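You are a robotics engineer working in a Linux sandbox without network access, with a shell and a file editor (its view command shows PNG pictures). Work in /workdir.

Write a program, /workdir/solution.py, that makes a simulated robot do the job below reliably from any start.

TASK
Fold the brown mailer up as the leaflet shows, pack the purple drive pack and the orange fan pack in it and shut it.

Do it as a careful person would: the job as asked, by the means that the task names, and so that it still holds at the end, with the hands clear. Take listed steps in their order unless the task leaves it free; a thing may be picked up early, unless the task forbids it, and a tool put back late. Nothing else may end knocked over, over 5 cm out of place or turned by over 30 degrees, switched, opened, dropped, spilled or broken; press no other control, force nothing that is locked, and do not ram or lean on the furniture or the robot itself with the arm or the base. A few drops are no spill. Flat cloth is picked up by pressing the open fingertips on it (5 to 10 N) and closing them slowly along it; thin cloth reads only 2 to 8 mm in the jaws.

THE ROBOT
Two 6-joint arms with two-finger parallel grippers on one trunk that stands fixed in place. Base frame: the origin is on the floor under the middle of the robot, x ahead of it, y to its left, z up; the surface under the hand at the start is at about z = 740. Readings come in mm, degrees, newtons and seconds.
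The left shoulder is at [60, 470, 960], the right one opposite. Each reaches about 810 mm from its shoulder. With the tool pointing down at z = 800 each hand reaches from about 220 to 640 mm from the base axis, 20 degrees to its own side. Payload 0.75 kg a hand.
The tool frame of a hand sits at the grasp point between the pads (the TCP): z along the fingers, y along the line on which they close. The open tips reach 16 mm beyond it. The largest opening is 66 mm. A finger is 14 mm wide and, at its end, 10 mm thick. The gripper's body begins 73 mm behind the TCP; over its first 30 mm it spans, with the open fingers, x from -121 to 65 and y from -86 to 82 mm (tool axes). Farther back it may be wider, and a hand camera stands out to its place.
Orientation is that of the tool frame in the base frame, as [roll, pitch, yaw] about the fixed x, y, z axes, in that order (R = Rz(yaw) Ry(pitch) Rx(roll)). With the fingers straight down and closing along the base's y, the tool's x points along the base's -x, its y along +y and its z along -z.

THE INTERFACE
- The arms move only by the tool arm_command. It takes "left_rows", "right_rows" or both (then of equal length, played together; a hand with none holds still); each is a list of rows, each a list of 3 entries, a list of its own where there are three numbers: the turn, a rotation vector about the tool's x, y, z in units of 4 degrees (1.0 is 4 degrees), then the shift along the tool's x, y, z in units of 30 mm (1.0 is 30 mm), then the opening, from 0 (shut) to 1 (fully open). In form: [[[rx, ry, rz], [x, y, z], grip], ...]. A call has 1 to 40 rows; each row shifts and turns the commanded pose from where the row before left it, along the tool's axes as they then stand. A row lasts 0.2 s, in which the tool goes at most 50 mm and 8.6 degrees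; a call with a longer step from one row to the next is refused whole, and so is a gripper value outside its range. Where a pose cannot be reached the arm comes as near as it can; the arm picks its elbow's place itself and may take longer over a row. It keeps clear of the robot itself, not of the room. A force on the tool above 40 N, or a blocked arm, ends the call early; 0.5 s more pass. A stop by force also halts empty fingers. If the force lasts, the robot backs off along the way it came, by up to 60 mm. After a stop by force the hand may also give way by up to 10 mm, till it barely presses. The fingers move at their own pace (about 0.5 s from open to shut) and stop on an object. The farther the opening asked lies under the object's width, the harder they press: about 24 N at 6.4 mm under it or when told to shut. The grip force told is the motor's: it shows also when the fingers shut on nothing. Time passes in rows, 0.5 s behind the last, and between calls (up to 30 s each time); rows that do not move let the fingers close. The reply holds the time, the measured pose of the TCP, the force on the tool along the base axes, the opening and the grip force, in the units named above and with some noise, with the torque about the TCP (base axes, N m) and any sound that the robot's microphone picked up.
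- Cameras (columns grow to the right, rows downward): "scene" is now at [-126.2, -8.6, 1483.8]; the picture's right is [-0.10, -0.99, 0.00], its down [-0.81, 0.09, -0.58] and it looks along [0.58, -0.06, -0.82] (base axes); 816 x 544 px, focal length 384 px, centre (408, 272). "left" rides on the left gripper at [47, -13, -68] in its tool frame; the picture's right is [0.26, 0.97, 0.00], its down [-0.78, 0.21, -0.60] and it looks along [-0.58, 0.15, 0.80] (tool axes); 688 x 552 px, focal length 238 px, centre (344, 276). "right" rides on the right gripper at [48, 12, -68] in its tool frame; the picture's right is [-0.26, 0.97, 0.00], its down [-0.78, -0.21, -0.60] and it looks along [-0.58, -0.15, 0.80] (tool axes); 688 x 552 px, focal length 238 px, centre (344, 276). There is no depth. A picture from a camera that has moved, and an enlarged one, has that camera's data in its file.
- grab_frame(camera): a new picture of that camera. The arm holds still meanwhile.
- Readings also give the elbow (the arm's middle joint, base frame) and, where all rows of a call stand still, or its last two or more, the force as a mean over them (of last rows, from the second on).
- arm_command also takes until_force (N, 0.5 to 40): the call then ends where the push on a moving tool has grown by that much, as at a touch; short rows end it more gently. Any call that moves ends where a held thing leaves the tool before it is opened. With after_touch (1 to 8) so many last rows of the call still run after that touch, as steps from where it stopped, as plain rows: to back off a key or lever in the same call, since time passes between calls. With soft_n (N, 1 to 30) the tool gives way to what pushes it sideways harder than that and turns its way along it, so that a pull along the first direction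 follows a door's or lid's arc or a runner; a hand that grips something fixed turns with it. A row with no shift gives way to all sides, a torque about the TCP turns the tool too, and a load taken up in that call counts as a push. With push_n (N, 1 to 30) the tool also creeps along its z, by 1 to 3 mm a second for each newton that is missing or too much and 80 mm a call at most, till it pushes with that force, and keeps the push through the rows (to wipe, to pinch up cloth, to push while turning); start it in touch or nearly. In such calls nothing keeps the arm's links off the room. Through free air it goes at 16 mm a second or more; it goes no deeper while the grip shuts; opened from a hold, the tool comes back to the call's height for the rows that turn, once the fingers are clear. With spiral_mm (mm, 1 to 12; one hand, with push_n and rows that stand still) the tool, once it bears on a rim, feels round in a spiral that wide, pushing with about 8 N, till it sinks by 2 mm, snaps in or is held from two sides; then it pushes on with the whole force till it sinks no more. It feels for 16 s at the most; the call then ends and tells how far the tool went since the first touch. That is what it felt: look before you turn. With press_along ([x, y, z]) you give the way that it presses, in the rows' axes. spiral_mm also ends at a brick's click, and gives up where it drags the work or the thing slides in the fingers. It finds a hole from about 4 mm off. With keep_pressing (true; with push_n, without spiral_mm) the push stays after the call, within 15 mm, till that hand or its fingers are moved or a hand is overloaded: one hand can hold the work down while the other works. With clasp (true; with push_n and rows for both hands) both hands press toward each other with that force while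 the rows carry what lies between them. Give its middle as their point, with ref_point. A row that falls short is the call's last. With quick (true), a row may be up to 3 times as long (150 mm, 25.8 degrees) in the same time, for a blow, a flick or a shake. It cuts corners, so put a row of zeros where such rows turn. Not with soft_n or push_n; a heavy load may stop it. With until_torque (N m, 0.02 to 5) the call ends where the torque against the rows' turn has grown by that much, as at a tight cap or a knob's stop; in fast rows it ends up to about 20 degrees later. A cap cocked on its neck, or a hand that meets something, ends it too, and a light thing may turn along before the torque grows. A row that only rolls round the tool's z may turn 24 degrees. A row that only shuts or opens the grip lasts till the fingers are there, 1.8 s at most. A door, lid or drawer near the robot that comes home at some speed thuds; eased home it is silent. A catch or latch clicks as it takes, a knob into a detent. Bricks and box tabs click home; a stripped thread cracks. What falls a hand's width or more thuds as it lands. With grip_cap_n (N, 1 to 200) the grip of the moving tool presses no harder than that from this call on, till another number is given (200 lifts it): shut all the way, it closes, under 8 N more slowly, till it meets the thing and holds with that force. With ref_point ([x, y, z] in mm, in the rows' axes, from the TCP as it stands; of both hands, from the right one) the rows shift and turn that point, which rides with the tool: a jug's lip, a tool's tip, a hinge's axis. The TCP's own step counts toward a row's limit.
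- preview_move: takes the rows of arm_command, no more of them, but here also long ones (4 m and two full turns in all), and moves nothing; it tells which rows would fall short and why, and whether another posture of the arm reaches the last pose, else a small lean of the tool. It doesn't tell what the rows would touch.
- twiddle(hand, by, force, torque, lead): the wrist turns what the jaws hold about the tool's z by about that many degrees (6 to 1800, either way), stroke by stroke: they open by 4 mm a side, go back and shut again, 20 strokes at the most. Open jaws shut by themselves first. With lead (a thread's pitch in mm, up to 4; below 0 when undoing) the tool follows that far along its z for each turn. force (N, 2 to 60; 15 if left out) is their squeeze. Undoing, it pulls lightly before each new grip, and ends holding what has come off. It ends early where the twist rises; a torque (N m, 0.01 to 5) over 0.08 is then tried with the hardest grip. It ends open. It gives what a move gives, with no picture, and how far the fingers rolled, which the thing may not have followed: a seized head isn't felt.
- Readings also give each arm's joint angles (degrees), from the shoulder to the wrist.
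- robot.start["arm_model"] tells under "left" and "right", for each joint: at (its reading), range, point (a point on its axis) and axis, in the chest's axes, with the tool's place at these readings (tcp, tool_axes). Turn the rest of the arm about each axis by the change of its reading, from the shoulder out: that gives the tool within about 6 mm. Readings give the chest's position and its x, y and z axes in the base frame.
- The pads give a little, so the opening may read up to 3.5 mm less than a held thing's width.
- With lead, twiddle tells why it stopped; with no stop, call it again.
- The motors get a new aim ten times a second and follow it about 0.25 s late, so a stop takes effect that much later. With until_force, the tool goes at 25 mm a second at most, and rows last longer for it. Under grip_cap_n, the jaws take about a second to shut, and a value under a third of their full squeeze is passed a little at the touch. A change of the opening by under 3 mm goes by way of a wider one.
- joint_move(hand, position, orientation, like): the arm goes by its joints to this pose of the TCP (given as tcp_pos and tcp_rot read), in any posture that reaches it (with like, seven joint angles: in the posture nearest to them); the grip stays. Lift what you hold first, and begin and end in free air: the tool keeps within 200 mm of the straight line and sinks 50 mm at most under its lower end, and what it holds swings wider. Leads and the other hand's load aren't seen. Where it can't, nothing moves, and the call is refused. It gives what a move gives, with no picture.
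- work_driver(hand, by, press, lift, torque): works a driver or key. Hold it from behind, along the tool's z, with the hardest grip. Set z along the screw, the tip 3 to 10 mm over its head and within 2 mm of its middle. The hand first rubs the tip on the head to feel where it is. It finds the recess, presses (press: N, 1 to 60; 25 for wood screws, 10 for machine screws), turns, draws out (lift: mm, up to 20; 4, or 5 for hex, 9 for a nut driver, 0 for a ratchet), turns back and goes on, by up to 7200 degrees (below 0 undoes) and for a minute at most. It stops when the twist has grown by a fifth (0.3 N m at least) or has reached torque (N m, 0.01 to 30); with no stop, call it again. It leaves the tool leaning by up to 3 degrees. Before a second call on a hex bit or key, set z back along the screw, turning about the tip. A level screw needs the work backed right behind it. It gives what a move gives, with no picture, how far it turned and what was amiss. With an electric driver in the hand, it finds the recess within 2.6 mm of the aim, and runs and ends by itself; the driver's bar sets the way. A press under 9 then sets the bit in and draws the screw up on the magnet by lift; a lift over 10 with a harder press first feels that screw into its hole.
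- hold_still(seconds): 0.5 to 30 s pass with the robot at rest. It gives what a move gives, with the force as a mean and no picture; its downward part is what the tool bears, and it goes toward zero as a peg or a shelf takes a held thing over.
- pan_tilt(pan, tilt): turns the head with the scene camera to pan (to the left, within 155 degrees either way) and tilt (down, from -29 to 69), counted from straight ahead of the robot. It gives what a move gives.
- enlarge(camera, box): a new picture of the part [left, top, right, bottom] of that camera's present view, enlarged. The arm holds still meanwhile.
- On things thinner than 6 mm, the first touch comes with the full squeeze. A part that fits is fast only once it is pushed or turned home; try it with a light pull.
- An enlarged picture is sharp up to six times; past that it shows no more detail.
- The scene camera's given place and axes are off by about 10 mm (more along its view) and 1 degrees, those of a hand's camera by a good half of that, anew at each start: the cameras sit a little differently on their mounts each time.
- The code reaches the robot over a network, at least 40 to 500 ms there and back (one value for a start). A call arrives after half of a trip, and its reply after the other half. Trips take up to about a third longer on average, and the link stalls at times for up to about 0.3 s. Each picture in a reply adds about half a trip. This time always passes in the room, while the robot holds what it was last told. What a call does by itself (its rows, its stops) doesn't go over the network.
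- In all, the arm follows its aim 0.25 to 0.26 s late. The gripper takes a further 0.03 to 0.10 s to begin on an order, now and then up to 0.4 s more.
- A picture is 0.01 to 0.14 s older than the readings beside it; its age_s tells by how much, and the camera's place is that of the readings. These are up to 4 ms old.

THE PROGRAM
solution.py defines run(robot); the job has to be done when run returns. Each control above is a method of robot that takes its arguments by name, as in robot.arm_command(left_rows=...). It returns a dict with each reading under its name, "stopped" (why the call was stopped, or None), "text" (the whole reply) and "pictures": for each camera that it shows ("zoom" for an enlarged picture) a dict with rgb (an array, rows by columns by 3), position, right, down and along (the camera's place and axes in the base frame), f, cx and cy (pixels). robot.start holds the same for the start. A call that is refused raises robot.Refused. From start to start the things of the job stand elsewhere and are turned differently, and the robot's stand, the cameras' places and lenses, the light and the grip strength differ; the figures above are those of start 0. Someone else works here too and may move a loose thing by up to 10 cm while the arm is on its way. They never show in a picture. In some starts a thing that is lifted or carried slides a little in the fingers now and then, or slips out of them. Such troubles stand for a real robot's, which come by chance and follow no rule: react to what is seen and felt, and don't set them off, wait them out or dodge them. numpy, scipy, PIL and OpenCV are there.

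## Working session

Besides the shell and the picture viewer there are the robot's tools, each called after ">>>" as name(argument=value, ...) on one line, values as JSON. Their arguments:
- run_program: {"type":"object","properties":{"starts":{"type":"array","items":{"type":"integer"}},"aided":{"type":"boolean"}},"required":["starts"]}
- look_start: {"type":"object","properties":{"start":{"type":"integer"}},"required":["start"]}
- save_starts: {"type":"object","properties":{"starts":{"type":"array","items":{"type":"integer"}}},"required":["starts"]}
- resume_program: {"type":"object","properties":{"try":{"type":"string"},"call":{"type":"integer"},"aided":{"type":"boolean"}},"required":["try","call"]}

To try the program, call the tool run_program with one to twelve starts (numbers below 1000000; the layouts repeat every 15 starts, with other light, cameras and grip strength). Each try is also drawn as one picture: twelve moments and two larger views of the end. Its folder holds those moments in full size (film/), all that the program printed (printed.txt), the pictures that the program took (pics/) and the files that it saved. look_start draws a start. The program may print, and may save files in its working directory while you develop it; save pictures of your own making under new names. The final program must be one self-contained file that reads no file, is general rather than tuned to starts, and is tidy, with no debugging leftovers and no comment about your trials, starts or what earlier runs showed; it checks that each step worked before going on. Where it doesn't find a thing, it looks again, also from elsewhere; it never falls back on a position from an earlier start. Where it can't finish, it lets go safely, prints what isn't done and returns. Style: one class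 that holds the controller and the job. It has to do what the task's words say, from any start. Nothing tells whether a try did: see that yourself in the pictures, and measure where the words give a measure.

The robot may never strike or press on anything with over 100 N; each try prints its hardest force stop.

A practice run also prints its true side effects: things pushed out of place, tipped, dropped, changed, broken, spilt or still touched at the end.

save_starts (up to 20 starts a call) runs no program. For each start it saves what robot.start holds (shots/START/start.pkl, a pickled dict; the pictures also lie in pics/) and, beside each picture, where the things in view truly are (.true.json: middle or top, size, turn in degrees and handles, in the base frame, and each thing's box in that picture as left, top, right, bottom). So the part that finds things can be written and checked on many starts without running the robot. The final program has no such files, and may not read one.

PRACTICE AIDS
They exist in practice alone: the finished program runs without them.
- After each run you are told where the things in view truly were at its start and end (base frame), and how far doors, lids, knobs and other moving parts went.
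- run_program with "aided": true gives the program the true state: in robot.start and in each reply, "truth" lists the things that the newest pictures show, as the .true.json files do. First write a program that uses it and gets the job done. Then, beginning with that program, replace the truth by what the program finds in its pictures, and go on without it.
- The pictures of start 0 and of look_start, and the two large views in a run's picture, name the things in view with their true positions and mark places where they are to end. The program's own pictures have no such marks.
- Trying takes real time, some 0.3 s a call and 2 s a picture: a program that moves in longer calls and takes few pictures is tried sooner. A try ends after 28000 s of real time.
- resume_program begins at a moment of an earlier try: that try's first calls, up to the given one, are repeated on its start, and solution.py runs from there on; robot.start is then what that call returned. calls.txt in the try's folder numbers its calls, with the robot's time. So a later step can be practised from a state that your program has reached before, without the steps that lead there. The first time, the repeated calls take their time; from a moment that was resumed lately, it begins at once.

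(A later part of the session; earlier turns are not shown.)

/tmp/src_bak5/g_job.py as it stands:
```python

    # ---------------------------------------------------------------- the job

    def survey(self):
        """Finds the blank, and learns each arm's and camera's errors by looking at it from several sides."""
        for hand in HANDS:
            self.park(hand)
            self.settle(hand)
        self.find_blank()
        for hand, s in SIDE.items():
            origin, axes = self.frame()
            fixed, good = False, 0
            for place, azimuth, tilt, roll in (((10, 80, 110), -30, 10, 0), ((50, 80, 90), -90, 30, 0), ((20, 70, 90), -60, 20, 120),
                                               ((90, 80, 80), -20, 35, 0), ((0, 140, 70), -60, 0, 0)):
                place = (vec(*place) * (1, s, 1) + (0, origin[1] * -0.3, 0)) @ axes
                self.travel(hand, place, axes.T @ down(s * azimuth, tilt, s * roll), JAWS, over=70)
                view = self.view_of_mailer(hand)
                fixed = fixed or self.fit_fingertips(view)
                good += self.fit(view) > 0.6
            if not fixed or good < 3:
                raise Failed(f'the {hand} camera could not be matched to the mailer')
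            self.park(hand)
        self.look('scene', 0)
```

```bash
cd /workdir; cat src/f_move.py src/g_job.py src/g_plan.py
```

```text
    # ---------------------------------------------------------------- moving

    def call(self, name, **arguments):
        try:
            reply = getattr(self.robot, name)(**arguments)
        except self.robot.Refused as refusal:
            raise Failed(f'{name} was refused ({refusal})') from refusal
        self.reading.update(reply)
        self.clicks += 'click' in reply['text']
        return reply

    def take_readings(self):
        """Both hands aim at where they stand, as they do after a stop."""
        for hand in HANDS:
            self.sent[hand], self.aim[hand], self.load[hand] = self.read_pose(hand), self.joints(hand), np.zeros(3)

    def led(self, hand, q, sliding, push):
        """Where the motors must aim to bring the soft joints to q against weight, friction and a push."""
        p, R, points, axes = self.forward(hand, q)
        stretch = vec(1, np.linalg.norm((points[4] - points[0])[:2]) / 1000)
        torques = np.cross(axes, p + TIP * R[:, 2] - points) @ push / 1000
        return q + self.trim[hand] + stretch @ SAG + stretch @ FRICTION * sliding + GIVE * torques

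    def settle(self, hand):
        """A move by the joints on the spot: after it the commanded pose is known exactly."""
        q = self.led(hand, self.aim[hand], 0, self.load[hand])
        p, R = self.sent[hand] = self.forward(hand, q)[:2]
        self.call('joint_move', hand=hand, position=list(p), like=list(np.insert(q, 2, 0)),
                  orientation=list(Rotation.from_matrix(R).as_euler('xyz', degrees=True)))

    def frame(self):
        return vec(*self.x[:2], TABLE), turn(Z, self.x[2])

    def error(self, hand):
        return self.x[OFFSET[hand]] + self.x[PLAY[hand]]

    def pose_at(self, hand, q):
        """The fingertips' true place and axes at these joint readings."""
        origin, axes = self.frame()
        p, R = self.forward(hand, q + self.error(hand))[:2]
        return (p + TIP * R[:, 2] - origin) @ axes, axes.T @ R

    def tip(self, hand):
        return self.pose_at(hand, self.joints(hand))[0]

    def aimed(self, hand):
        return self.pose_at(hand, self.aim[hand])

    def solve(self, hand, p, R):
        """The joint readings that put the fingertips there, or None."""
        origin, axes = self.frame()
        q = self.inverse(hand, origin + axes @ (p - TIP * R[:, 2]), axes @ R)
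        if q is not None and (q - self.error(hand) > LOW).all() and (q - self.error(hand) < HIGH).all():
            return q - self.error(hand)
        return None

    @staticmethod
    def body(hand, grip):
        """The hand as boxes in its tool frame: lower and upper corners."""
        y, w = -13 * SIDE[hand], grip / 2
        boxes = [(-22, 27, -80, 80, -98, -73), (-42, 18, -23, 23, -135, -95), (-121, -70, -22, 22, -138, -95),
                 (-75, -40, -22, 22, -135, -112), (25, 64, y - 13, y + 13, -92, -68), (-30, 30, -30, 30, -230, -135)]
        for x, y, low, high in ((8, 11, -2, 16), (14, 16, -20, -2), (21, 22, -38, -20), (28, 27, -73, -38)):
            boxes += [(-x, x, w, w + y, low, high), (-x, x, -w - y, -w, low, high)]
        return vec(*boxes)[:, ::2], vec(*boxes)[:, 1::2]

    def body_points(self, hand, grip):
        low, high = self.body(hand, grip)
        grid = np.mgrid[0:1:3j, 0:1:7j, 0:1:3j].reshape(3, -1).T
        return (low[:, None] + grid * (high - low)[:, None]).reshape(-1, 3)

    def clearance(self, joints, grips):
        """The gap between the two hands."""
        poses = {hand: self.forward(hand, joints[hand] + self.error(hand))[:2] for hand in HANDS}
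        gap = np.inf
        if np.linalg.norm(poses['left'][0] - poses['right'][0]) < 400:
            for hand, other in OTHER.items():
                points = self.body_points(hand, grips[hand]) @ poses[hand][1].T + poses[hand][0]
                points = (points - poses[other][0]) @ poses[other][1]
                low, high = self.body(other, grips[other])
                outside = np.maximum(0, np.maximum(low[:, None] - points, points - high[:, None]))
                gap = min(gap, np.linalg.norm(outside, axis=2).min())
        return gap

    def move(self, paths, pace=20.0, least=1):
        """Takes each hand through its list of (place, axes, opening, push); what is None or left out stays."""
        axes = self.frame()[1]
        now = {hand: [*self.aimed(hand), self.grip[hand], self.load[hand] @ axes] for hand in paths}
        tracks = {hand: [] for hand in paths}
        for k in range(max(map(len, paths.values()))):
            goals, count = {}, least
            for hand, path in paths.items():
                given = (*path[min(k, len(path) - 1)], None, None, None)
                goals[hand] = [old if new is None else np.array(new, float) for old, new in zip(now[hand], given)]
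                count = max(count, np.linalg.norm(goals[hand][0] - now[hand][0]) / pace,
                            np.linalg.norm(rotvec(now[hand][1].T @ goals[hand][1])) / min(6.5, 2 + pace / 2))
            count = int(np.ceil(count))
            for hand, (p, R, grip, push) in goals.items():
                p0, R0, grip0, push0 = now[hand]
                for t in np.arange(1, count + 1) / count:
                    q = self.solve(hand, p0 + t * (p - p0), R0 @ turn(t * rotvec(R0.T @ R)))
                    if q is None:
                        raise Failed(f'the {hand} hand cannot reach {np.round(p)}')
                    tracks[hand].append((q, grip0 + t * (grip - grip0), axes @ (push0 + t * (push - push0))))
            now = goals
        self.play(tracks)

    def go(self, hand, *path, pace=20.0, least=1):
        self.move({hand: path}, pace, least)

    def play(self, tracks):
        """Sends tracks of (joints, opening, push)."""
        steps = len(next(iter(tracks.values())))
        gap = self.clearance(self.aim, self.grip)
        for k in range(steps):
            joints = {**self.aim, **{hand: track[k][0] for hand, track in tracks.items()}}
            if self.clearance(joints, {**self.grip, **{hand: track[k][1] for hand, track in tracks.items()}}) < min(2, gap):
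                raise Failed('the hands would meet')
        rows = {hand + '_rows': [] for hand in tracks}
        for hand, track in tracks.items():
            trailing = self.joints(hand)
            for k, (q, grip, push) in enumerate(track + 3 * track[-1:]):
                sliding = np.clip((q - trailing) / 0.02, -1, 1) * (k < steps + 2)
                trailing = trailing + 0.4 * (q - trailing)
                p, R = self.forward(hand, self.led(hand, q, sliding, push))[:2]
                p0, R0 = self.sent[hand]
                spin, shift = rotvec(R0.T @ R), (p - p0) @ R0
                spin *= 8.5 / max(np.linalg.norm(spin), 8.5)
                shift *= 49 / max(np.linalg.norm(shift), 49)
                rows[hand + '_rows'].append([list(spin / 4), list(shift / 30), float(np.clip(grip / JAWS, 0, 1))])
                self.sent[hand] = p0 + R0 @ shift, R0 @ turn(spin)
            self.aim[hand], self.grip[hand], self.load[hand] = track[-1]
        for k in range(0, steps + 3, 40):
            stopped = self.call('arm_command', **{name: part[k:k + 40] for name, part in rows.items()})['stopped']
            if stopped:
                self.take_readings()
                if 'left the tool' in stopped:
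                    return self.play({hand: track[-1:] * 2 for hand, track in tracks.items()})
                raise Failed(f'a hand was stopped ({stopped})')

    def squeeze(self, hand, opening, rows=2):
        """Moves the fingers alone, which no sudden giving of the card can stop."""
        self.grip[hand] = opening
        self.call('arm_command', **{hand + '_rows': rows * [[[0, 0, 0], [0, 0, 0], opening / JAWS]]})

    def pinch(self, hand):
        self.go(hand, (None, None, 0), least=4)
        if self.reading[hand + '_gripper_width'] < 0.4:
            raise Failed(f'the {hand} fingers missed the card')

    def let_up(self, hand):
        """Takes the push off before the fingertips move, so that they drag nothing along."""
        self.go(hand, (None, None, None, 2 * Z), (self.aimed(hand)[0] + 6 * Z, None, None, 0 * Z), least=3)
        self.doubt(POSE, (3, 3, 1))

    def room(self, hand, q, grip):
        """The gap between a hand, with what it holds, and the mailer."""
        Rs, ts = self.placed(self.x)
        p, R = self.forward(hand, q + self.error(hand))[:2]
        points = (np.einsum('nij,nj->ni', Rs[self.skin[0]], self.skin[1]) + ts[self.skin[0]] - p) @ R
        low, high = self.body(hand, grip)
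        if self.held[hand]:
            half = vec(*PACKS[self.held[hand]]) * (0.5, 0.5, 1)
            low, high = np.vstack([low, TIP * Z - half]), np.vstack([high, TIP * Z + half])
        return np.linalg.norm(np.maximum(0, np.maximum(low[:, None] - points, points - high[:, None])), axis=2).min()

    def route(self, hand, places, first, last):
        """Joints along straight lines through places, as the wrist turns by its joints from first to last; or None."""
        lengths = np.cumsum(np.r_[0, np.linalg.norm(np.diff(places, axis=0), axis=1) + 1])
        count = int(max(np.abs(last - first).sum() / 9, np.abs(last - first).max() / 6, lengths[-1] / 30)) + 2
        route = []
        for t in np.arange(1, count + 1) / count:
            q = first + t * (last - first)
            place = vec(*[np.interp(t * lengths[-1], lengths, k) for k in np.transpose(places)])
            straight = self.solve(hand, place, self.pose_at(hand, q)[1])
            if straight is None and len(places) > 2:
                return None
            route.append(q if straight is None else straight)
        return route

    def travel(self, hand, p, R, grip=None, over=120):
        """Up to a height, across by a way that is clear of the mailer, and down to a pose."""
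        if self.load[hand].any():
            self.let_up(hand)
        p, (p0, R0) = vec(*p), self.aimed(hand)
        grip = self.grip[hand] if grip is None else grip
        first, last = (place + max(0, over - place[2]) * Z for place in (p0, p))
        ends = self.solve(hand, first, R0), self.solve(hand, last, R)
        if ends[0] is None or ends[1] is None:
            raise Failed(f'the {hand} hand cannot reach {np.round(p)}')
        wanted, best = min(20, *(self.room(hand, q, grip) - 2 for q in ends)), (-1, None)
        for detour in ((), [(-20, 230, 130)], [(-20, 150, 200)], [(-50, 100, 130), (0, 280, 130)], [(-20, 60, 240)], [(140, 260, 150)]):
            detour = sorted((vec(*place) * (1, SIDE[hand], 1) for place in detour), key=lambda place: np.linalg.norm(place - first))
            route = self.route(hand, [first, *detour, last], *ends)
            gap = min(self.room(hand, q, max(grip, self.grip[hand])) for q in route) if route else -1
            best = max(best, (gap, route), key=lambda option: option[0])
            if gap >= wanted:
                break
        if best[0] < min(wanted, 4):
            raise Failed(f'the {hand} hand has no clear way to {np.round(p)}')
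        if p0[2] < over:
            self.go(hand, (first,), pace=30)
        self.play({hand: [(q, grip, np.zeros(3)) for q in best[1]]})
        if np.linalg.norm(self.tip(hand) - self.aimed(hand)[0]) > 8:
            self.settle(hand)
        self.learn_trim(hand)
        if p[2] < over:
            self.go(hand, (p,), pace=25)
            self.learn_trim(hand)

    def learn_trim(self, hand):
        """In free air, what the joints fall short of their aim is led by from now on."""
        self.trim[hand] = np.clip(self.trim[hand] + 0.4 * np.clip(self.aim[hand] - self.joints(hand), -0.6, 0.6), -1.5, 1.5)

    def park(self, hand, over=120):
        """Out of the head camera's way, beside the work."""
        origin, axes = self.frame()
        place = (vec(330, 390 * SIDE[hand], 980) - origin) @ axes
        if np.linalg.norm(self.aimed(hand)[0] - place) > 20:
            self.travel(hand, place, axes.T @ down(0, 0), over=over)

    def let_go(self):
        """From wherever a step has ended: frees the card, draws each hand back along its fingers and parks it."""
        hands = sorted(HANDS, key=lambda hand: hand == self.holder)
        self.holder = None
        for hand in hands:
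            with suppress(Failed):
                if self.load[hand].any():
                    self.go(hand, (None, None, None, 0 * Z), least=3)
                width = self.reading[hand + '_gripper_width']
                if width > 0.4 and not self.held[hand]:
                    self.go(hand, (None, None, min(width + 40, JAWS)), least=4)
                p, R = self.aimed(hand)
                if p[2] < 220:
                    self.go(hand, (p - 20 * R[:, 2] + 5 * Z,), pace=5)
                    self.go(hand, (p - 100 * R[:, 2] + 5 * Z,), pace=12)
        for hand in hands:
            with suppress(Failed):
                self.settle(hand)
                self.park(hand)

    # ---------------------------------------------------------------- getting ready

    def calibrate(self, hand):
        """Learns the errors of an arm and its camera by looking at the blank from several sides."""
        s, (origin, axes) = SIDE[hand], self.frame()
        fixed, matched = False, 0
        for place, azimuth, tilt, roll in (((10, 80, 110), -30, 10, 0), ((50, 80, 90), -90, 30, 0), ((20, 70, 90), -60, 20, 120),
                                           ((90, 80, 80), -20, 35, 0), ((0, 140, 70), -60, 0, 0)):
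            place = (vec(*place) * (1, s, 1) + (0, origin[1] * -0.3, 0)) @ axes
            self.travel(hand, place, axes.T @ down(s * azimuth, tilt, s * roll), JAWS, over=70)
            view = self.view_of_mailer(hand)
            fixed = fixed or self.fit_fingertips(view)
            matched += self.fit(view, 0.55)
        self.park(hand)
        return fixed and matched >= 3

    def survey(self):
        """Finds the blank, calibrates both arms on it while it lies still, and maps the bench."""
        for hand in HANDS:
            self.park(hand)
            self.settle(hand)
        self.find_mailer()
        for hand in HANDS:
            for _ in range(4):
                before = self.x.copy(), self.P.copy()
                try:
                    matched = self.calibrate(hand)
                except Failed:
                    matched = False
                    self.let_go()
                found, seen = self.support(self.view_of_mailer('scene'), self.x).sum(1)
                if matched and found > 0.7 * seen:
                    break
                self.x, self.P = before
                self.find_mailer()
            else:
                raise Failed(f'the {hand} camera could not be matched to the mailer')
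        for name in PACKS:
            self.packs[name] = self.find_pack(name)
        self.map_bench()

    def map_bench(self):
        """Marks, seen from above, what stands on the table besides the mailer and its packs, and finds the table's edge."""
        view = self.picture('scene', vec(420, 0, TABLE), 360)
        rgb = np.log(cv2.GaussianBlur(np.float32(view['rgb']), (0, 0), 0.6) + 8)
        light = self.top_view(view, cv2.erode(rgb.mean(2), np.ones((3, 3))), BENCH_X, BENCH_Y, 0)
        hues = np.diff(self.top_view(view, cv2.blur(rgb, (3, 3)), BENCH_X, BENCH_Y, 0), axis=2)
        mailer = self.mark_out([self.flat_outline(name, self.x[POSE]) for name in self.names], 7)
        middle = (np.abs(BENCH_X - 430) < 130) & (np.abs(BENCH_Y) < 330)[:, None] & ~mailer
        hues -= np.median(hues[middle], 0)
        level = np.median(light[middle])
        local = cv2.medianBlur(np.uint8(np.clip(128 + 80 * (light - level), 0, 255)), 15) / 80 - 1.6 + level
        coloured = (np.abs(hues) > 0.13).any(2) & ~(mailer & (hues.sum(2) < 0.05))
        things = coloured | (light < level - 1.0) & ~mailer | (light < local - 0.22) & ~mailer
        clear = cv2.erode(np.uint8(~things & ~mailer & (light > level - 0.45)), np.ones((3, 7))) > 0
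        self.edge = np.percentile(BENCH_X[clear[np.abs(BENCH_Y) < 330].argmax(1)], 25) - 9
        things &= BENCH_X > self.edge + 12
        for name, place in self.packs.items():
            things &= ~self.mark_out([self.pack_outline(name, place)], 20)
        _, parts, stats, _ = cv2.connectedComponentsWithStats(np.uint8(things))
        self.things = things & (stats[parts, 2:4].max(2) > 8)
        self.beyond = (cv2.morphologyEx(np.uint8(~clear & ~mailer), cv2.MORPH_OPEN, np.ones((25, 25))) > 0) | (BENCH_X < self.edge)

    def flat_outline(self, name, pose):
        return np.array(self.panels[name][2]) @ turn(Z, pose[2])[:2, :2].T + pose[:2]

    @staticmethod
    def pack_outline(name, place):
        return vec((1, 1), (1, -1), (-1, -1), (-1, 1)) * PACKS[name][:2] / 2 @ turn(Z, place[2])[:2, :2].T + place[:2]

    @staticmethod
    def mark_out(outlines, margin=0):
        """A mask of the bench with these outlines filled."""
        mask = np.zeros((len(BENCH_Y), len(BENCH_X)), np.uint8)
        for outline in outlines:
            cv2.fillPoly(mask, [np.int32(np.rint((outline - (BENCH_X[0], BENCH_Y[0])) / CELL))], 1)
        return CELL * cv2.distanceTransform(1 - mask, cv2.DIST_L2, 3) <= margin

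    @staticmethod
    def gaps_to(mask):
        """A function that tells how far points (x, y) lie from a mask of the bench; negative inside it."""
        mask = cv2.morphologyEx(np.uint8(mask), cv2.MORPH_CLOSE, np.ones((7, 7)))
        gaps = CELL * np.clip(cv2.distanceTransform(1 - mask, cv2.DIST_L2, 3) - cv2.distanceTransform(mask, cv2.DIST_L2, 3), -300, 300)

        def gap(points):
            cells = np.clip(np.rint((points - (BENCH_X[0], BENCH_Y[0])) / CELL).astype(int), 0, (len(BENCH_X) - 1, len(BENCH_Y) - 1))
            return gaps[cells[..., 1], cells[..., 0]]
        return gap

    def footprint(self, poses, fingers=False):
        """Points (x, y) of what lies flat of the mailer in each pose, and of where the fingers meet the table round it."""
        lying = ~self.carries[np.r_[False, np.abs(self.x[FOLDS]) > 60]].any(0)
        points = self.skin[1][lying[self.skin[0]], :2][::2]
        if fingers:
            reaches = [(u, s * v) for s in (1, -1) for u in (-15, 0, 15) for v in (222, 232, 240)]
            reaches += [(u, s * v) for s in (1, -1) for u in (145, 165) for v in (145, 158)] * bool(lying[self.names.index('lid')])
            points = np.vstack([points, reaches])
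        poses = np.array(poses, float)[..., None, :]
        c, s = cos(poses[..., 2]), sin(poses[..., 2])
        return poses[..., :2] + np.stack([c * points[:, 0] - s * points[:, 1], s * points[:, 0] + c * points[:, 1]], -1)

    @staticmethod
    def workable(pose, leeway=0):
        """Whether both arms reach every fold with the mailer in this pose."""
        return abs(pose[0] - 375) < 39 + leeway / 2 and abs(pose[1] - 20) < 84 + leeway and abs(pose[2]) < 7 + leeway / 3

    def plan_drag(self):
        """Poses through which to slide the mailer, from where it lies to where nothing is in the way of the work."""
        to_things, here = self.gaps_to(self.things), self.x[POSE].copy()
        to_packs = self.gaps_to(self.mark_out([self.pack_outline(*pack) for pack in self.packs.items()]))

        def crowding(gap, poses, margin, fingers=False):
            short = np.maximum(margin - gap(self.footprint(poses, fingers)), 0)
            return short.max(-1) + 0.01 * short.sum(-1)

        goals = np.vstack([np.mgrid[342:408:5, -50:91:5, -4:5:4].reshape(3, -1).T, here])
        x, y, yaw = goals.T
        cost = (crowding(to_things, goals, 16, True) + np.minimum(0.3 * crowding(to_packs, goals, 14, True), 2)
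                + 0.03 * np.abs(x - 378) + 0.1 * np.maximum(355 - x, 0) + 0.03 * np.abs(y - 10) + 0.3 * np.abs(yaw)
                + 0.3 * np.maximum(self.edge + 122 - x, 0) * (self.angle('front') < 20))
        cost[-1] += -4 if self.workable(here) else np.inf
        if cost.argmin() == len(goals) - 1:
            return here[None]
        goal = goals[cost.argmin()]
        bends = np.mgrid[-30:31:30, -60:61:20, -1:2].reshape(3, -1).T * (1, 1, (goal[2] - here[2]) / 2)
        shares = np.linspace(0, 1, 9)[:, None]
        paths = here + shares * (goal - here) + (1 - np.abs(2 * shares - 1)) * bends[:, None]
        return paths[(crowding(to_things, paths, 10).mean(1) + 0.02 * np.abs(bends).sum(1)).argmin()]

    def press_ear(self, hand):
        """Presses a flat ear on the table, with the fingers as upright as the arm's reach allows."""
        s, (origin, axes) = SIDE[hand], self.frame()
        place = min((vec(u, 115 * s, 0) for u in ((72, -72) if self.angle('front') < 10 else (72,))),
                    key=lambda place: abs((origin + axes @ place)[0] - 385))
        x, y = (origin + axes @ place)[:2] - (60, 470 * s)
        azimuth = np.degrees(np.arctan2(y, x))
        self.set_down(hand, place, axes.T @ down(azimuth, np.clip((np.hypot(x, y) - 500) / 6, 0, 22), azimuth), 7)

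    def drag(self, path):
        """Slides the mailer through poses: by its lid if that stands, else with a finger of each hand pressed on it."""
        standing = self.angle('back') > 45
        if standing:
            self.hold('left' if self.x[2] > 0 else 'right')
        else:
            for hand in HANDS:
                self.press_ear(hand)
        axes, paths = self.frame()[1], {}
        spins = [turn(Z, yaw - self.x[2]) for yaw in path[1:, 2]]
        for hand in [self.holder] if standing else HANDS:
            p, R = self.aimed(hand)
            places = [vec(*(pose[:2] - self.x[:2]), 0) @ axes + spin @ p for pose, spin in zip(path[1:], spins)]
            paths[hand] = [(place, spin @ R, None, -Z) if standing else (place, R, None, 4 * step / np.hypot(np.linalg.norm(step), 1) - 7 * Z)
                           for place, spin, step in zip(places, spins, np.diff([p, *places], axis=0))]
        self.move(paths, pace=4)
        self.doubt(POSE, (8, 8, 4), path[-1])
        if standing:
            self.free_holder()
        else:
            self.move({hand: [(None, None, None, -7 * Z)] for hand in HANDS}, least=2)
            for hand in HANDS:
                self.park(hand)

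    def clear_way(self, name, path):
        """Sets a pack aside if it lies on the mailer, in its way or where the fingers will need room."""
        swept = np.vstack([*self.footprint(path), self.footprint(path[-1], True)])
        to_mailer = self.gaps_to(self.mark_out(swept[:, None], 5))
        room = np.mgrid[-1:1:7j, -1:1:5j].reshape(2, -1).T * PACKS[name][:2] / 2
        here = self.packs[name]
        if to_mailer(here[:2] + room @ turn(Z, here[2])[:2, :2].T).min() > 1:
            return
        others = [self.pack_outline(*pack) for pack in self.packs.items() if pack[0] != name]
        to_things, side = self.gaps_to(self.things | self.beyond | self.mark_out(others)), np.sign(here[1])
        places = np.mgrid[280:601:10, 120:451:10, -40:41:20].reshape(3, -1).T * (1, side, 1) + (0, 0, here[2])
        points = places[:, None, :2] + np.array([room @ turn(Z, yaw)[:2, :2].T for yaw in places[:, 2]])
        cost = (np.maximum(28 - to_things(points), 0).max(1) + np.maximum(22 - to_mailer(points), 0).max(1)
                + 0.03 * np.linalg.norm(places - here, axis=1) + 0.3 * np.maximum(np.hypot(places[:, 0] - 60, 470 - side * places[:, 1]) - 530, 0))
        hand = self.pick(name)
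        self.put_down(hand, places[cost.argmin()])
        self.park(hand)
        self.packs[name] = self.find_pack(name)

    def lay_out(self):
        """Makes room, and brings the mailer to where it can be worked on."""
        for _ in range(5):
            try:
                path = self.plan_drag()
                for name in PACKS:
                    self.clear_way(name, path)
                if len(path) == 1:
                    return
                self.drag(path)
            except Failed:
                self.let_go()
                self.put_back()
            self.gauge()
            self.packs = {name: self.find_pack(name) for name in PACKS}
        if not self.workable(self.x):
            raise Failed('the mailer could not be slid to where both arms reach it')
```

```bash
cd /workdir; cat src/h_fold.py src/h_pack.py
```

```text
    # ---------------------------------------------------------------- folding

    def set_down(self, hand, place, R, force, grip=0, surface=2, over=120):
        """Puts the fingertips on the card or the table and leaves them pressing there."""
        p = vec(*place[:2], surface + 7 * abs(R[2, 0]) + (grip / 2 + 10) * abs(R[2, 1]))
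        self.travel(hand, p + 25 * Z, R, grip, over)
        self.look(hand)
        self.go(hand, (p + 10 * Z, R), (p + 1.5 * Z,), pace=5)
        self.go(hand, (p, None, None, -force * Z), least=3)

    def pry(self, hand, hinge, out, radius, upright, start, tilt):
        """Raises a flat panel by pressing the back of a finger on its edge and following that edge up and inward.

        The hand leans outward by start at first and by tilt at the end. Returns a function that gives the pose
        with the finger's leading corner at an angle and a distance from the hinge.
        """
        def pose(angle, distance, lean=tilt, push=0.0, press=0.0):
            swing = turn(np.cross(Z, out), lean)
            corner = vec(*hinge, 0) + distance * (out * cos(angle) + Z * sin(angle))
            return corner + swing @ (10 * out + 7 * abs(upright[2, 0]) * Z), swing @ upright, None, -push * out - press * Z

        self.set_down(hand, *pose(0, radius + 6, start)[:2], 4, surface=0, over=90)
        push = 8 + 2 * self.effort
        self.go(hand, pose(0, radius, start, push, 3), pace=1.5)
        self.go(hand, pose(4, radius, start, push, -2), *[pose(a, radius, start, push - (push - 5.5) * a / 25) for a in (11, 18, 25)],
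                pose(35, radius, 0.6 * start, 4), pose(45, radius - 1, 0, 3), pose(56, radius - 5, tilt, 1.5), pace=4)
        return pose

    def raise_front(self, hand):
        """Raises the front wall and over-bends it, while the other hand holds the floor down."""
        s = SIDE[hand]
        self.set_down(OTHER[hand], (40, 0), down(90 * s, 42), 15)
        pose = self.pry(hand, (-48.5, 30 * s), -U, 55.8, down(-90 * s, 8), -20, 5)
        self.go(hand, pose(70, 45), pose(90, 42), pace=4)
        self.go(hand, *[pose(a, 42, 10) for a in (105, 120, 135, 148, 160)], pace=5)
        self.call('hold_still', seconds=20)
        self.go(hand, *[pose(a, 42, 5) for a in (145, 130, 110, 90, 70)], pace=8)
        self.expect({'front': 88, 'left front ear': -15, 'right front ear': -15}, (8, 5, 5), (3, 1, 1))
        self.park(hand, 90)
        self.park(OTHER[hand])

    def on_wing(self, hand, back, lid, wing=0, grip=0, press=0, v=110):
        """The pose in which a hand pinches its wing, or the lid through it, from the side."""
        s = SIDE[hand]
        R, t = self.panel(hand + ' wing', {'back': back, 'lid': lid, hand + ' wing': wing})
        return R @ vec(158, v * s, 1) + t, R @ down(-90 * s, 90, -90 * s), grip, -press * Z

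    def lift_lid(self, hand):
        """Pries up a wing of the flat lid, pinches it, and swings the lid and the back wall upright by it."""
        s, other = SIDE[hand], OTHER[hand]
        self.set_down(other, (155, -50 * s), down(55 * s, 44), 15)
        self.expect({'back': 0, 'lid': 0}, 1, 1)
        pose = self.pry(hand, (155, 87.5 * s), s * V, 46.9, down(0, 20), -12, 10)
        self.go(hand, pose(45, 44, 10), (vec(158, 150 * s, 30),), pace=6)
        self.expect({hand + ' wing': 28})
        R = self.on_wing(hand, 0, 0, 45)[1]
        self.go(hand, (vec(158, 140 * s, 32), R, 36))
        self.go(hand, (vec(158, 114 * s, 21), R, 24), self.on_wing(hand, 0, 0, 45, 18), pace=5)
        self.pinch(hand)
        self.expect({hand + ' wing': 45})
        self.set_down(other, (-5, -30 * s), across(other, 20, 12), 15)
        self.go(hand, *[self.on_wing(hand, a, 0, 45 - a / 2) for a in range(10, 91, 10)], pace=8)
        self.expect({'back': 90, 'lid': 0, hand + ' wing': 0})
        self.pinch(hand)
        self.go(hand, self.on_wing(hand, 90, 0, 0, 0, 5), least=2)
        self.park(other)

    def take_lid(self, hand, v):
        """Pinches the standing lid from the side, so far from its middle."""
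        self.travel(hand, *self.on_wing(hand, self.angle('back'), self.angle('lid'), v=165)[:2], 40, over=130)
        self.look(hand)
        back, lid = self.angle('back'), self.angle('lid')
        self.go(hand, self.on_wing(hand, back, lid, 0, 40, v=150), self.on_wing(hand, back, lid, 0, 30, v=v), pace=12)
        self.pinch(hand)
        self.go(hand, (None, None, None, -4 * Z), least=2)

    def leave_lid(self, hand, v):
        self.go(hand, self.on_wing(hand, 88, -17, 0, 0, v=v), least=3)
        self.squeeze(hand, 40)
        self.go(hand, self.on_wing(hand, 88, -17, 0, 40, v=165))
        self.expect({'back': 85, 'lid': -17}, 4)

    def raise_back(self, hand):
        """Raises the back wall by the lid's wing, and over-bends it by pressing down on it."""
        if self.angle('back') < 45:
            self.lift_lid(hand)
        else:
            self.take_lid(hand, 110)
        self.go(hand, *[self.on_wing(hand, 90 + a, -0.8 * a, -0.38 * a, 0, 5 - a / 20) for a in range(10, 61, 10)], pace=5)
        self.call('hold_still', seconds=20)
        self.go(hand, *[self.on_wing(hand, *folds) for folds in ((135, -36, -14), (115, -28, -7), (100, -22))], pace=8)
        self.leave_lid(hand, 110)
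        self.expect({hand + ' wing': 0})
        self.doubt(POSE, (4, 4, 2))

    def hold(self, hand):
        """Has a hand press the mailer down: by the standing lid, or, once its wing is folded, by a side wall's rim."""
        if self.holder == hand:
            return
        self.free_holder()
        s = SIDE[hand]
        if self.angle(hand + ' wing') < 45:
            self.take_lid(hand, 68)
            self.go(hand, self.on_wing(hand, 90, -22, 0, 0, 10, v=68), pace=4, least=2)
            self.expect({'back': 88, 'lid': -20}, 3, 1)
            self.doubt(POSE, (3, 3, 1))
        else:
            p, R = vec(0, 97.5 * s, 56.5), down(-90 * s, 38, 180)
            self.travel(hand, p + vec(0, 30 * s, 35), R, 60, over=110)
            self.look(hand)
            self.go(hand, (p + 12 * Z,), (p + 2 * Z,), pace=6)
            self.go(hand, (p, None, None, -15 * Z - 3 * s * V), least=5)
        self.holder = hand

    def free_holder(self):
        hand, self.holder = self.holder, None
        if hand:
            if self.grip[hand] == 0:
                self.leave_lid(hand, 68)
            self.park(hand)

    def fold_ear(self, hand, wall):
        """Sweeps an ear round with a leaning finger, low down so that its wall is not bent."""
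        s, out, name = SIDE[hand], (-1 if wall == 'front' else 1), f'{hand} {wall} ear'
        reach = 139 + 3 * out + 10 * (30 < self.angle(name) < 75)

        def pose(angle, radius=33, height=13):
            p = vec(out * (48.5 - radius * sin(angle)), s * (93.5 + radius * cos(angle)), height)
            if wall == 'back':
                return p, down(s * np.interp(angle, (30, 120), (-90, -68)), 42), 0
            opening = np.interp(angle, (15, 70, 100, 140), (0, 42, 42, 26))
            return p - U * (opening / 2 + min(opening, 5)), down(-90 * s, 42), opening

        self.hold(OTHER[hand])
        if wall == 'back':
            self.travel(hand, vec(75, 161 * s, 58), down(-90 * s, 42), 0, over=100)
            self.look(hand)
            self.go(hand, pose(-40, 42), pace=10)
        else:
            self.travel(hand, vec(-90, 140 * s, 70), down(-90 * s, 12), 0, over=100)
            self.look(hand)
            self.go(hand, (vec(-90, 127 * s, 28),), (vec(-71, 126 * s, 23), down(-90 * s, 22)), pace=7)
        self.go(hand, *[pose(a) for a in np.linspace(-20, reach, 11)], pace=5)
        self.call('hold_still', seconds=10)
        self.go(hand, *[pose(a) for a in np.linspace(reach, 50, 6)], pose(45, 45, 25), pose(30, 70, 60), pace=8)
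        self.expect({name: 85}, 10)

    def astride(self, hand, v, z, lean, opening):
        """The pose over a side wall in which the inner fingertip's pad is at v and z."""
        s = SIDE[hand]
        twist = 0.8 * max(lean - 8, 0) + max(v - 125, 0) * (0.16 + max(s * self.x[1], 0) / 700)
        return (vec(0, s * (v + opening / 2 * cos(lean)), z - opening / 2 * sin(lean)),
                turn(Z, s * twist) @ across(hand, lean, 5), opening)

    def steps(self, hand, *steps, pace=5):
        for step in steps:
            self.go(hand, self.astride(hand, *step), pace=pace)
            if np.linalg.norm(self.tip(hand) - self.aimed(hand)[0]) > 12:
                raise Failed(f'the {hand} fingers are caught on the side wall')

    def raise_side(self, hand):
        """Raises a side wall, and presses its narrow top down flat so that the lower of its two creases is folded."""
        s = SIDE[hand]
        if self.angle(hand + ' outer') < 20:
            self.pry(hand, (0, 156.4 * s), s * V, 55.9, down(0, 8, 180), -15, 5)
            self.steps(hand, (170, 62, 10, 0), (145, 79, 15, 0), (115, 88, 20, 0), (100, 88, 20, 0))
            self.steps(hand, (140, 95, 20, 0), (210, 85, 20, 0), pace=12)
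        else:
            self.travel(hand, *self.astride(hand, 210, 85, 20, 0))
            self.look(hand)
        self.steps(hand, (210, 25, 20, 0), pace=12)
        self.steps(hand, (175, 28, 20, 0), (150, 38, 20, 0), (128, 45, 20, 0), (112, 48, 15, 0), (110, 60, 8, 0), (106, 71, 4, 0))
        self.steps(hand, (99, 71, 2, 0), (96, 66, 0, 0), (95, 62, 0, 0), pace=2)
        self.press_top(hand, 10)

    def press_top(self, hand, seconds):
        s = SIDE[hand]
        self.go(hand, self.astride(hand, 95, 61, 0, 0) + (-10 * Z - 2 * s * V,), pace=2, least=4)
        self.go(hand, self.astride(hand, 92, 58, 0, 0) + (-20 * Z - 7 * s * V,), pace=2, least=6)
        self.go(hand, self.astride(hand, 92, 58, -5, 0) + (-20 * Z - 2 * s * V,), pace=2, least=3)
        self.call('hold_still', seconds=seconds)
        self.go(hand, (None, None, None, 0 * Z), least=3)
        self.steps(hand, (105, 85, 10, 0), (140, 105, 20, 30), pace=8)

    def roll_side(self, hand):
        """The inner finger rolls the side wall over the ears, while the outer finger backs it."""
        self.steps(hand, (118, 85, 26, 44), (104, 57, 30, 54), (90, 59, 30, 54), (74, 62, 25, 48),
                   (62, 57, 19, 46), (66, 42, 12, 33), (76, 31, 5, 22))
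        self.steps(hand, (72, 22, 2, 28), (74, 18, 0, 26), (84, 18, 0, 20), pace=3)

    def seat_tab(self, hand):
        """Pinches the two walls together, and draws the inner one down with a light grip till its tab clicks home."""
        self.squeeze(hand, 0)
        self.squeeze(hand, 3.5)
        self.go(hand, (self.aimed(hand)[0] - 6 * Z, None, None, -15 * Z), pace=1.5)
        self.go(hand, (None, None, None, -3 * Z), least=2)
        self.squeeze(hand, 22)
        self.go(hand, (None, None, None, 0 * Z), self.astride(hand, 83, 100, 0, 22), pace=8)

    def fold_side(self, hand):
        """Stands a side wall up, rolls its inner half over the ears and latches it in the floor."""
        walls, clicks = [f'{hand} {name}' for name in ('outer', 'top', 'inner')], self.clicks
        self.hold(OTHER[hand])
        self.raise_side(hand)
        self.expect(dict(zip(walls, (52, 56, 30))), 15)
        if self.clicks == clicks:
            self.roll_side(hand)
            self.seat_tab(hand)
            self.expect(dict(zip(walls, (80, 80, 80))), (15, 8, 15))
        if self.clicks == clicks:
            self.steps(hand, (95, 90, 0, 0), (95, 64, 0, 0))
            self.press_top(hand, 1)
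        if self.clicks == clicks:
            raise Failed(f'the {hand} tab did not click home')
        self.expect(dict.fromkeys(walls + [hand + ' front ear', hand + ' back ear'], 90), 0.5, 0)

    # ---------------------------------------------------------------- packing

    def in_box(self, place):
        """A pack's corners in the mailer's frame."""
        origin, axes = self.frame()
        return (place - origin[:2]) @ axes[:2, :2]

    def grasp(self, hand, name, place):
        """The pose that takes a pack across its width, as upright as the arm's reach and the things round it allow."""
        size, (origin, axes), to_things = PACKS[name], self.frame(), self.gaps_to(self.things)
        p = (vec(*place[:2], TABLE + 5) - origin) @ axes
        boxed = self.angle('back') > 45 and abs(p[0]) < 50 and abs(p[1]) < 95
        options = []
        for yaw in place[2] + np.arange(0, 360, 90 if size[0] == size[1] else 180):
            fingers = place[:2] + np.outer((-1, 1), turn(Z, yaw)[:2, 1]) * (size[1] / 2 + 12)
            crowding = 60 * abs(cos(yaw - self.x[2])) if boxed else 2 * max(14 - to_things(fingers).min(), 0)
            for pitch in range(-24, 25, 4):
                for roll in range(-6, 7, 3):
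                    R = turn(V, -8 * boxed) @ turn(Z, yaw - self.x[2]) @ turn(U, roll) @ down(0, pitch)
                    q = self.solve(hand, p, R)
                    if q is not None and min((q - LOW).min(), (HIGH - q).min()) > 3 and q[2] > 20:
                        options.append((crowding + abs(pitch) + 3 * abs(roll) + abs(q[5]) / 60 + abs(q[5] - self.aim[hand][5]) / 60, R))
        if not options:
            raise Failed(f'the {name} pack is out of reach')
        R = min(options, key=lambda option: option[0])[1]
        p[2] = 3 + 2 * boxed + 7 * abs(R[2, 0]) + (size[1] / 2 + 10) * abs(R[2, 1])
        return p, R, boxed

    def pick(self, name):
        """Takes a pack up, after a last look at it from close by; returns the hand that has it."""
        size, place = PACKS[name], self.packs[name]
        hand = 'left' if place[1] > 0 else 'right'
        for _ in range(3):
            p, R, boxed = self.grasp(hand, name, place)
            self.travel(hand, p - (95 if boxed else 55) * R[:, 2], R, size[1] + (8 if boxed else 14), over=110)
            before, place = place, self.spot(self.picture(hand), name)
            if place is None:
                raise Failed(f'the {name} pack was not where it had been')
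            self.packs[name] = place
            if np.linalg.norm(place[:2] - before[:2]) < 12:
                break
        p, R, _ = self.grasp(hand, name, place)
        self.go(hand, (p - 30 * R[:, 2], R), (p,), pace=8)
        self.squeeze(hand, 0, 4)
        self.held[hand], self.seat = name, vec(0, TIP + (p[2] - 1 - size[2] / 2) / abs(R[2, 2]), np.degrees(np.arcsin(R[2, 0])))
        self.check_hold(hand)
        self.go(hand, (p - 30 * R[:, 2],), (p - 90 * R[:, 2],), pace=8)
        self.check_hold(hand)
        return hand

    def check_hold(self, hand):
        name = self.held[hand]
        if not -5 < self.reading[hand + '_gripper_width'] - PACKS[name][1] < 3:
            self.held[hand] = None
            raise Failed(f'the {name} pack is not in the fingers')

    def see_hold(self, hand):
        """Measures how the pack sits in the fingers: its shifts along the tool's x and z, and its pitch."""
        self.check_hold(hand)
        name, view = self.held[hand], self.picture(hand)
        p, R = self.forward(hand, view['joints'] + self.error(hand))[:2]
        for hull in view['blobs'][name][:1]:
            misfit, seat = self.fit_outline(view, hull, PACKS[name], lambda k: (p + R @ vec(k[0], 0, k[1]), R @ turn(V, k[2])), [self.seat])
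            if misfit < 2:
                self.seat = seat

    def setting(self, hand, middle, yaws, tilt=0):
        """The pose that sets the held pack's middle there, at whichever turn suits the arm."""
        poses = []
        for yaw in yaws:
            R = turn(V, -tilt) @ down(yaw, 0) @ turn(V, -self.seat[2])
            p = middle - R @ vec(self.seat[0], 0, self.seat[1] - TIP)
            p[2] = max(p[2], 4 + 7 * abs(R[2, 0]) + 33 * abs(R[2, 1]))
            q = self.solve(hand, p, R)
            if q is not None:
                poses.append((-min((q - LOW).min(), (HIGH - q).min(), 20) + abs(q[5]) / 30, p, R))
        if not poses:
            raise Failed(f'the {hand} hand cannot set the pack down')
        return min(poses, key=lambda pose: pose[0])[1:]

    def release(self, hand, p, R, opening):
        self.go(hand, (p - 45 * R[:, 2], R), (p + 8 * Z,), pace=10)
        self.go(hand, (p, None, None, -2 * Z), pace=3)
        self.squeeze(hand, PACKS[self.held[hand]][1] + opening)
        self.held[hand] = None
        self.go(hand, (p - 45 * R[:, 2], None, None, 0 * Z), (p - 100 * R[:, 2],), pace=10)

    def put_down(self, hand, place):
        """Sets the held pack on the table."""
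        origin, axes = self.frame()
        middle = (vec(*place[:2], TABLE + PACKS[self.held[hand]][2] / 2) - origin) @ axes
        p, R = self.setting(hand, middle, place[2] - self.x[2] + vec(0, 180))
        self.travel(hand, p - 60 * R[:, 2], R, over=100)
        self.release(hand, p, R, 12)

    def put_back(self):
        for hand in HANDS:
            if self.held[hand]:
                with suppress(Failed):
                    self.put_down(hand, self.packs[self.held[hand]])
                    self.park(hand)

    def stow(self, hand):
        """Sets the held pack on the mailer's floor, with the hand tilted away from the lid."""
        name = self.held[hand]
        middle = vec(5, STOWED[name], 2 + PACKS[name][2] / 2 + PACKS[name][1] / 2 * sin(8))
        p, R = self.setting(hand, middle, (90, -90), 8)
        self.travel(hand, p - 105 * R[:, 2], R, over=115)
        self.look(hand)
        self.see_hold(hand)
        self.release(hand, *self.setting(hand, middle, [90 * np.sign(-R[1, 0])], 8), 6)

    def stowed(self, name):
        """Whether a pack lies on the floor, clear of where the wings, the tuck and the other pack come down."""
        u, v = self.in_box(self.pack_outline(name, self.packs[name])).T
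        return u.min() > -44 and u.max() < 51 and np.abs(v).max() < 84.5 and abs(v.mean() - STOWED[name]) < 4.5

    def pack(self, name):
        for _ in range(6):
            try:
                hand = next((hand for hand in HANDS if self.held[hand]), None)
                if hand is None:
                    self.packs[name] = self.find_pack(name)
                    if self.stowed(name):
                        return
                    hand = self.pick(name)
                self.stow(hand)
                self.park(hand)
            except Failed:
                self.let_go()
            self.gauge()
        raise Failed(f'the {name} pack does not lie in its place in the mailer')
```

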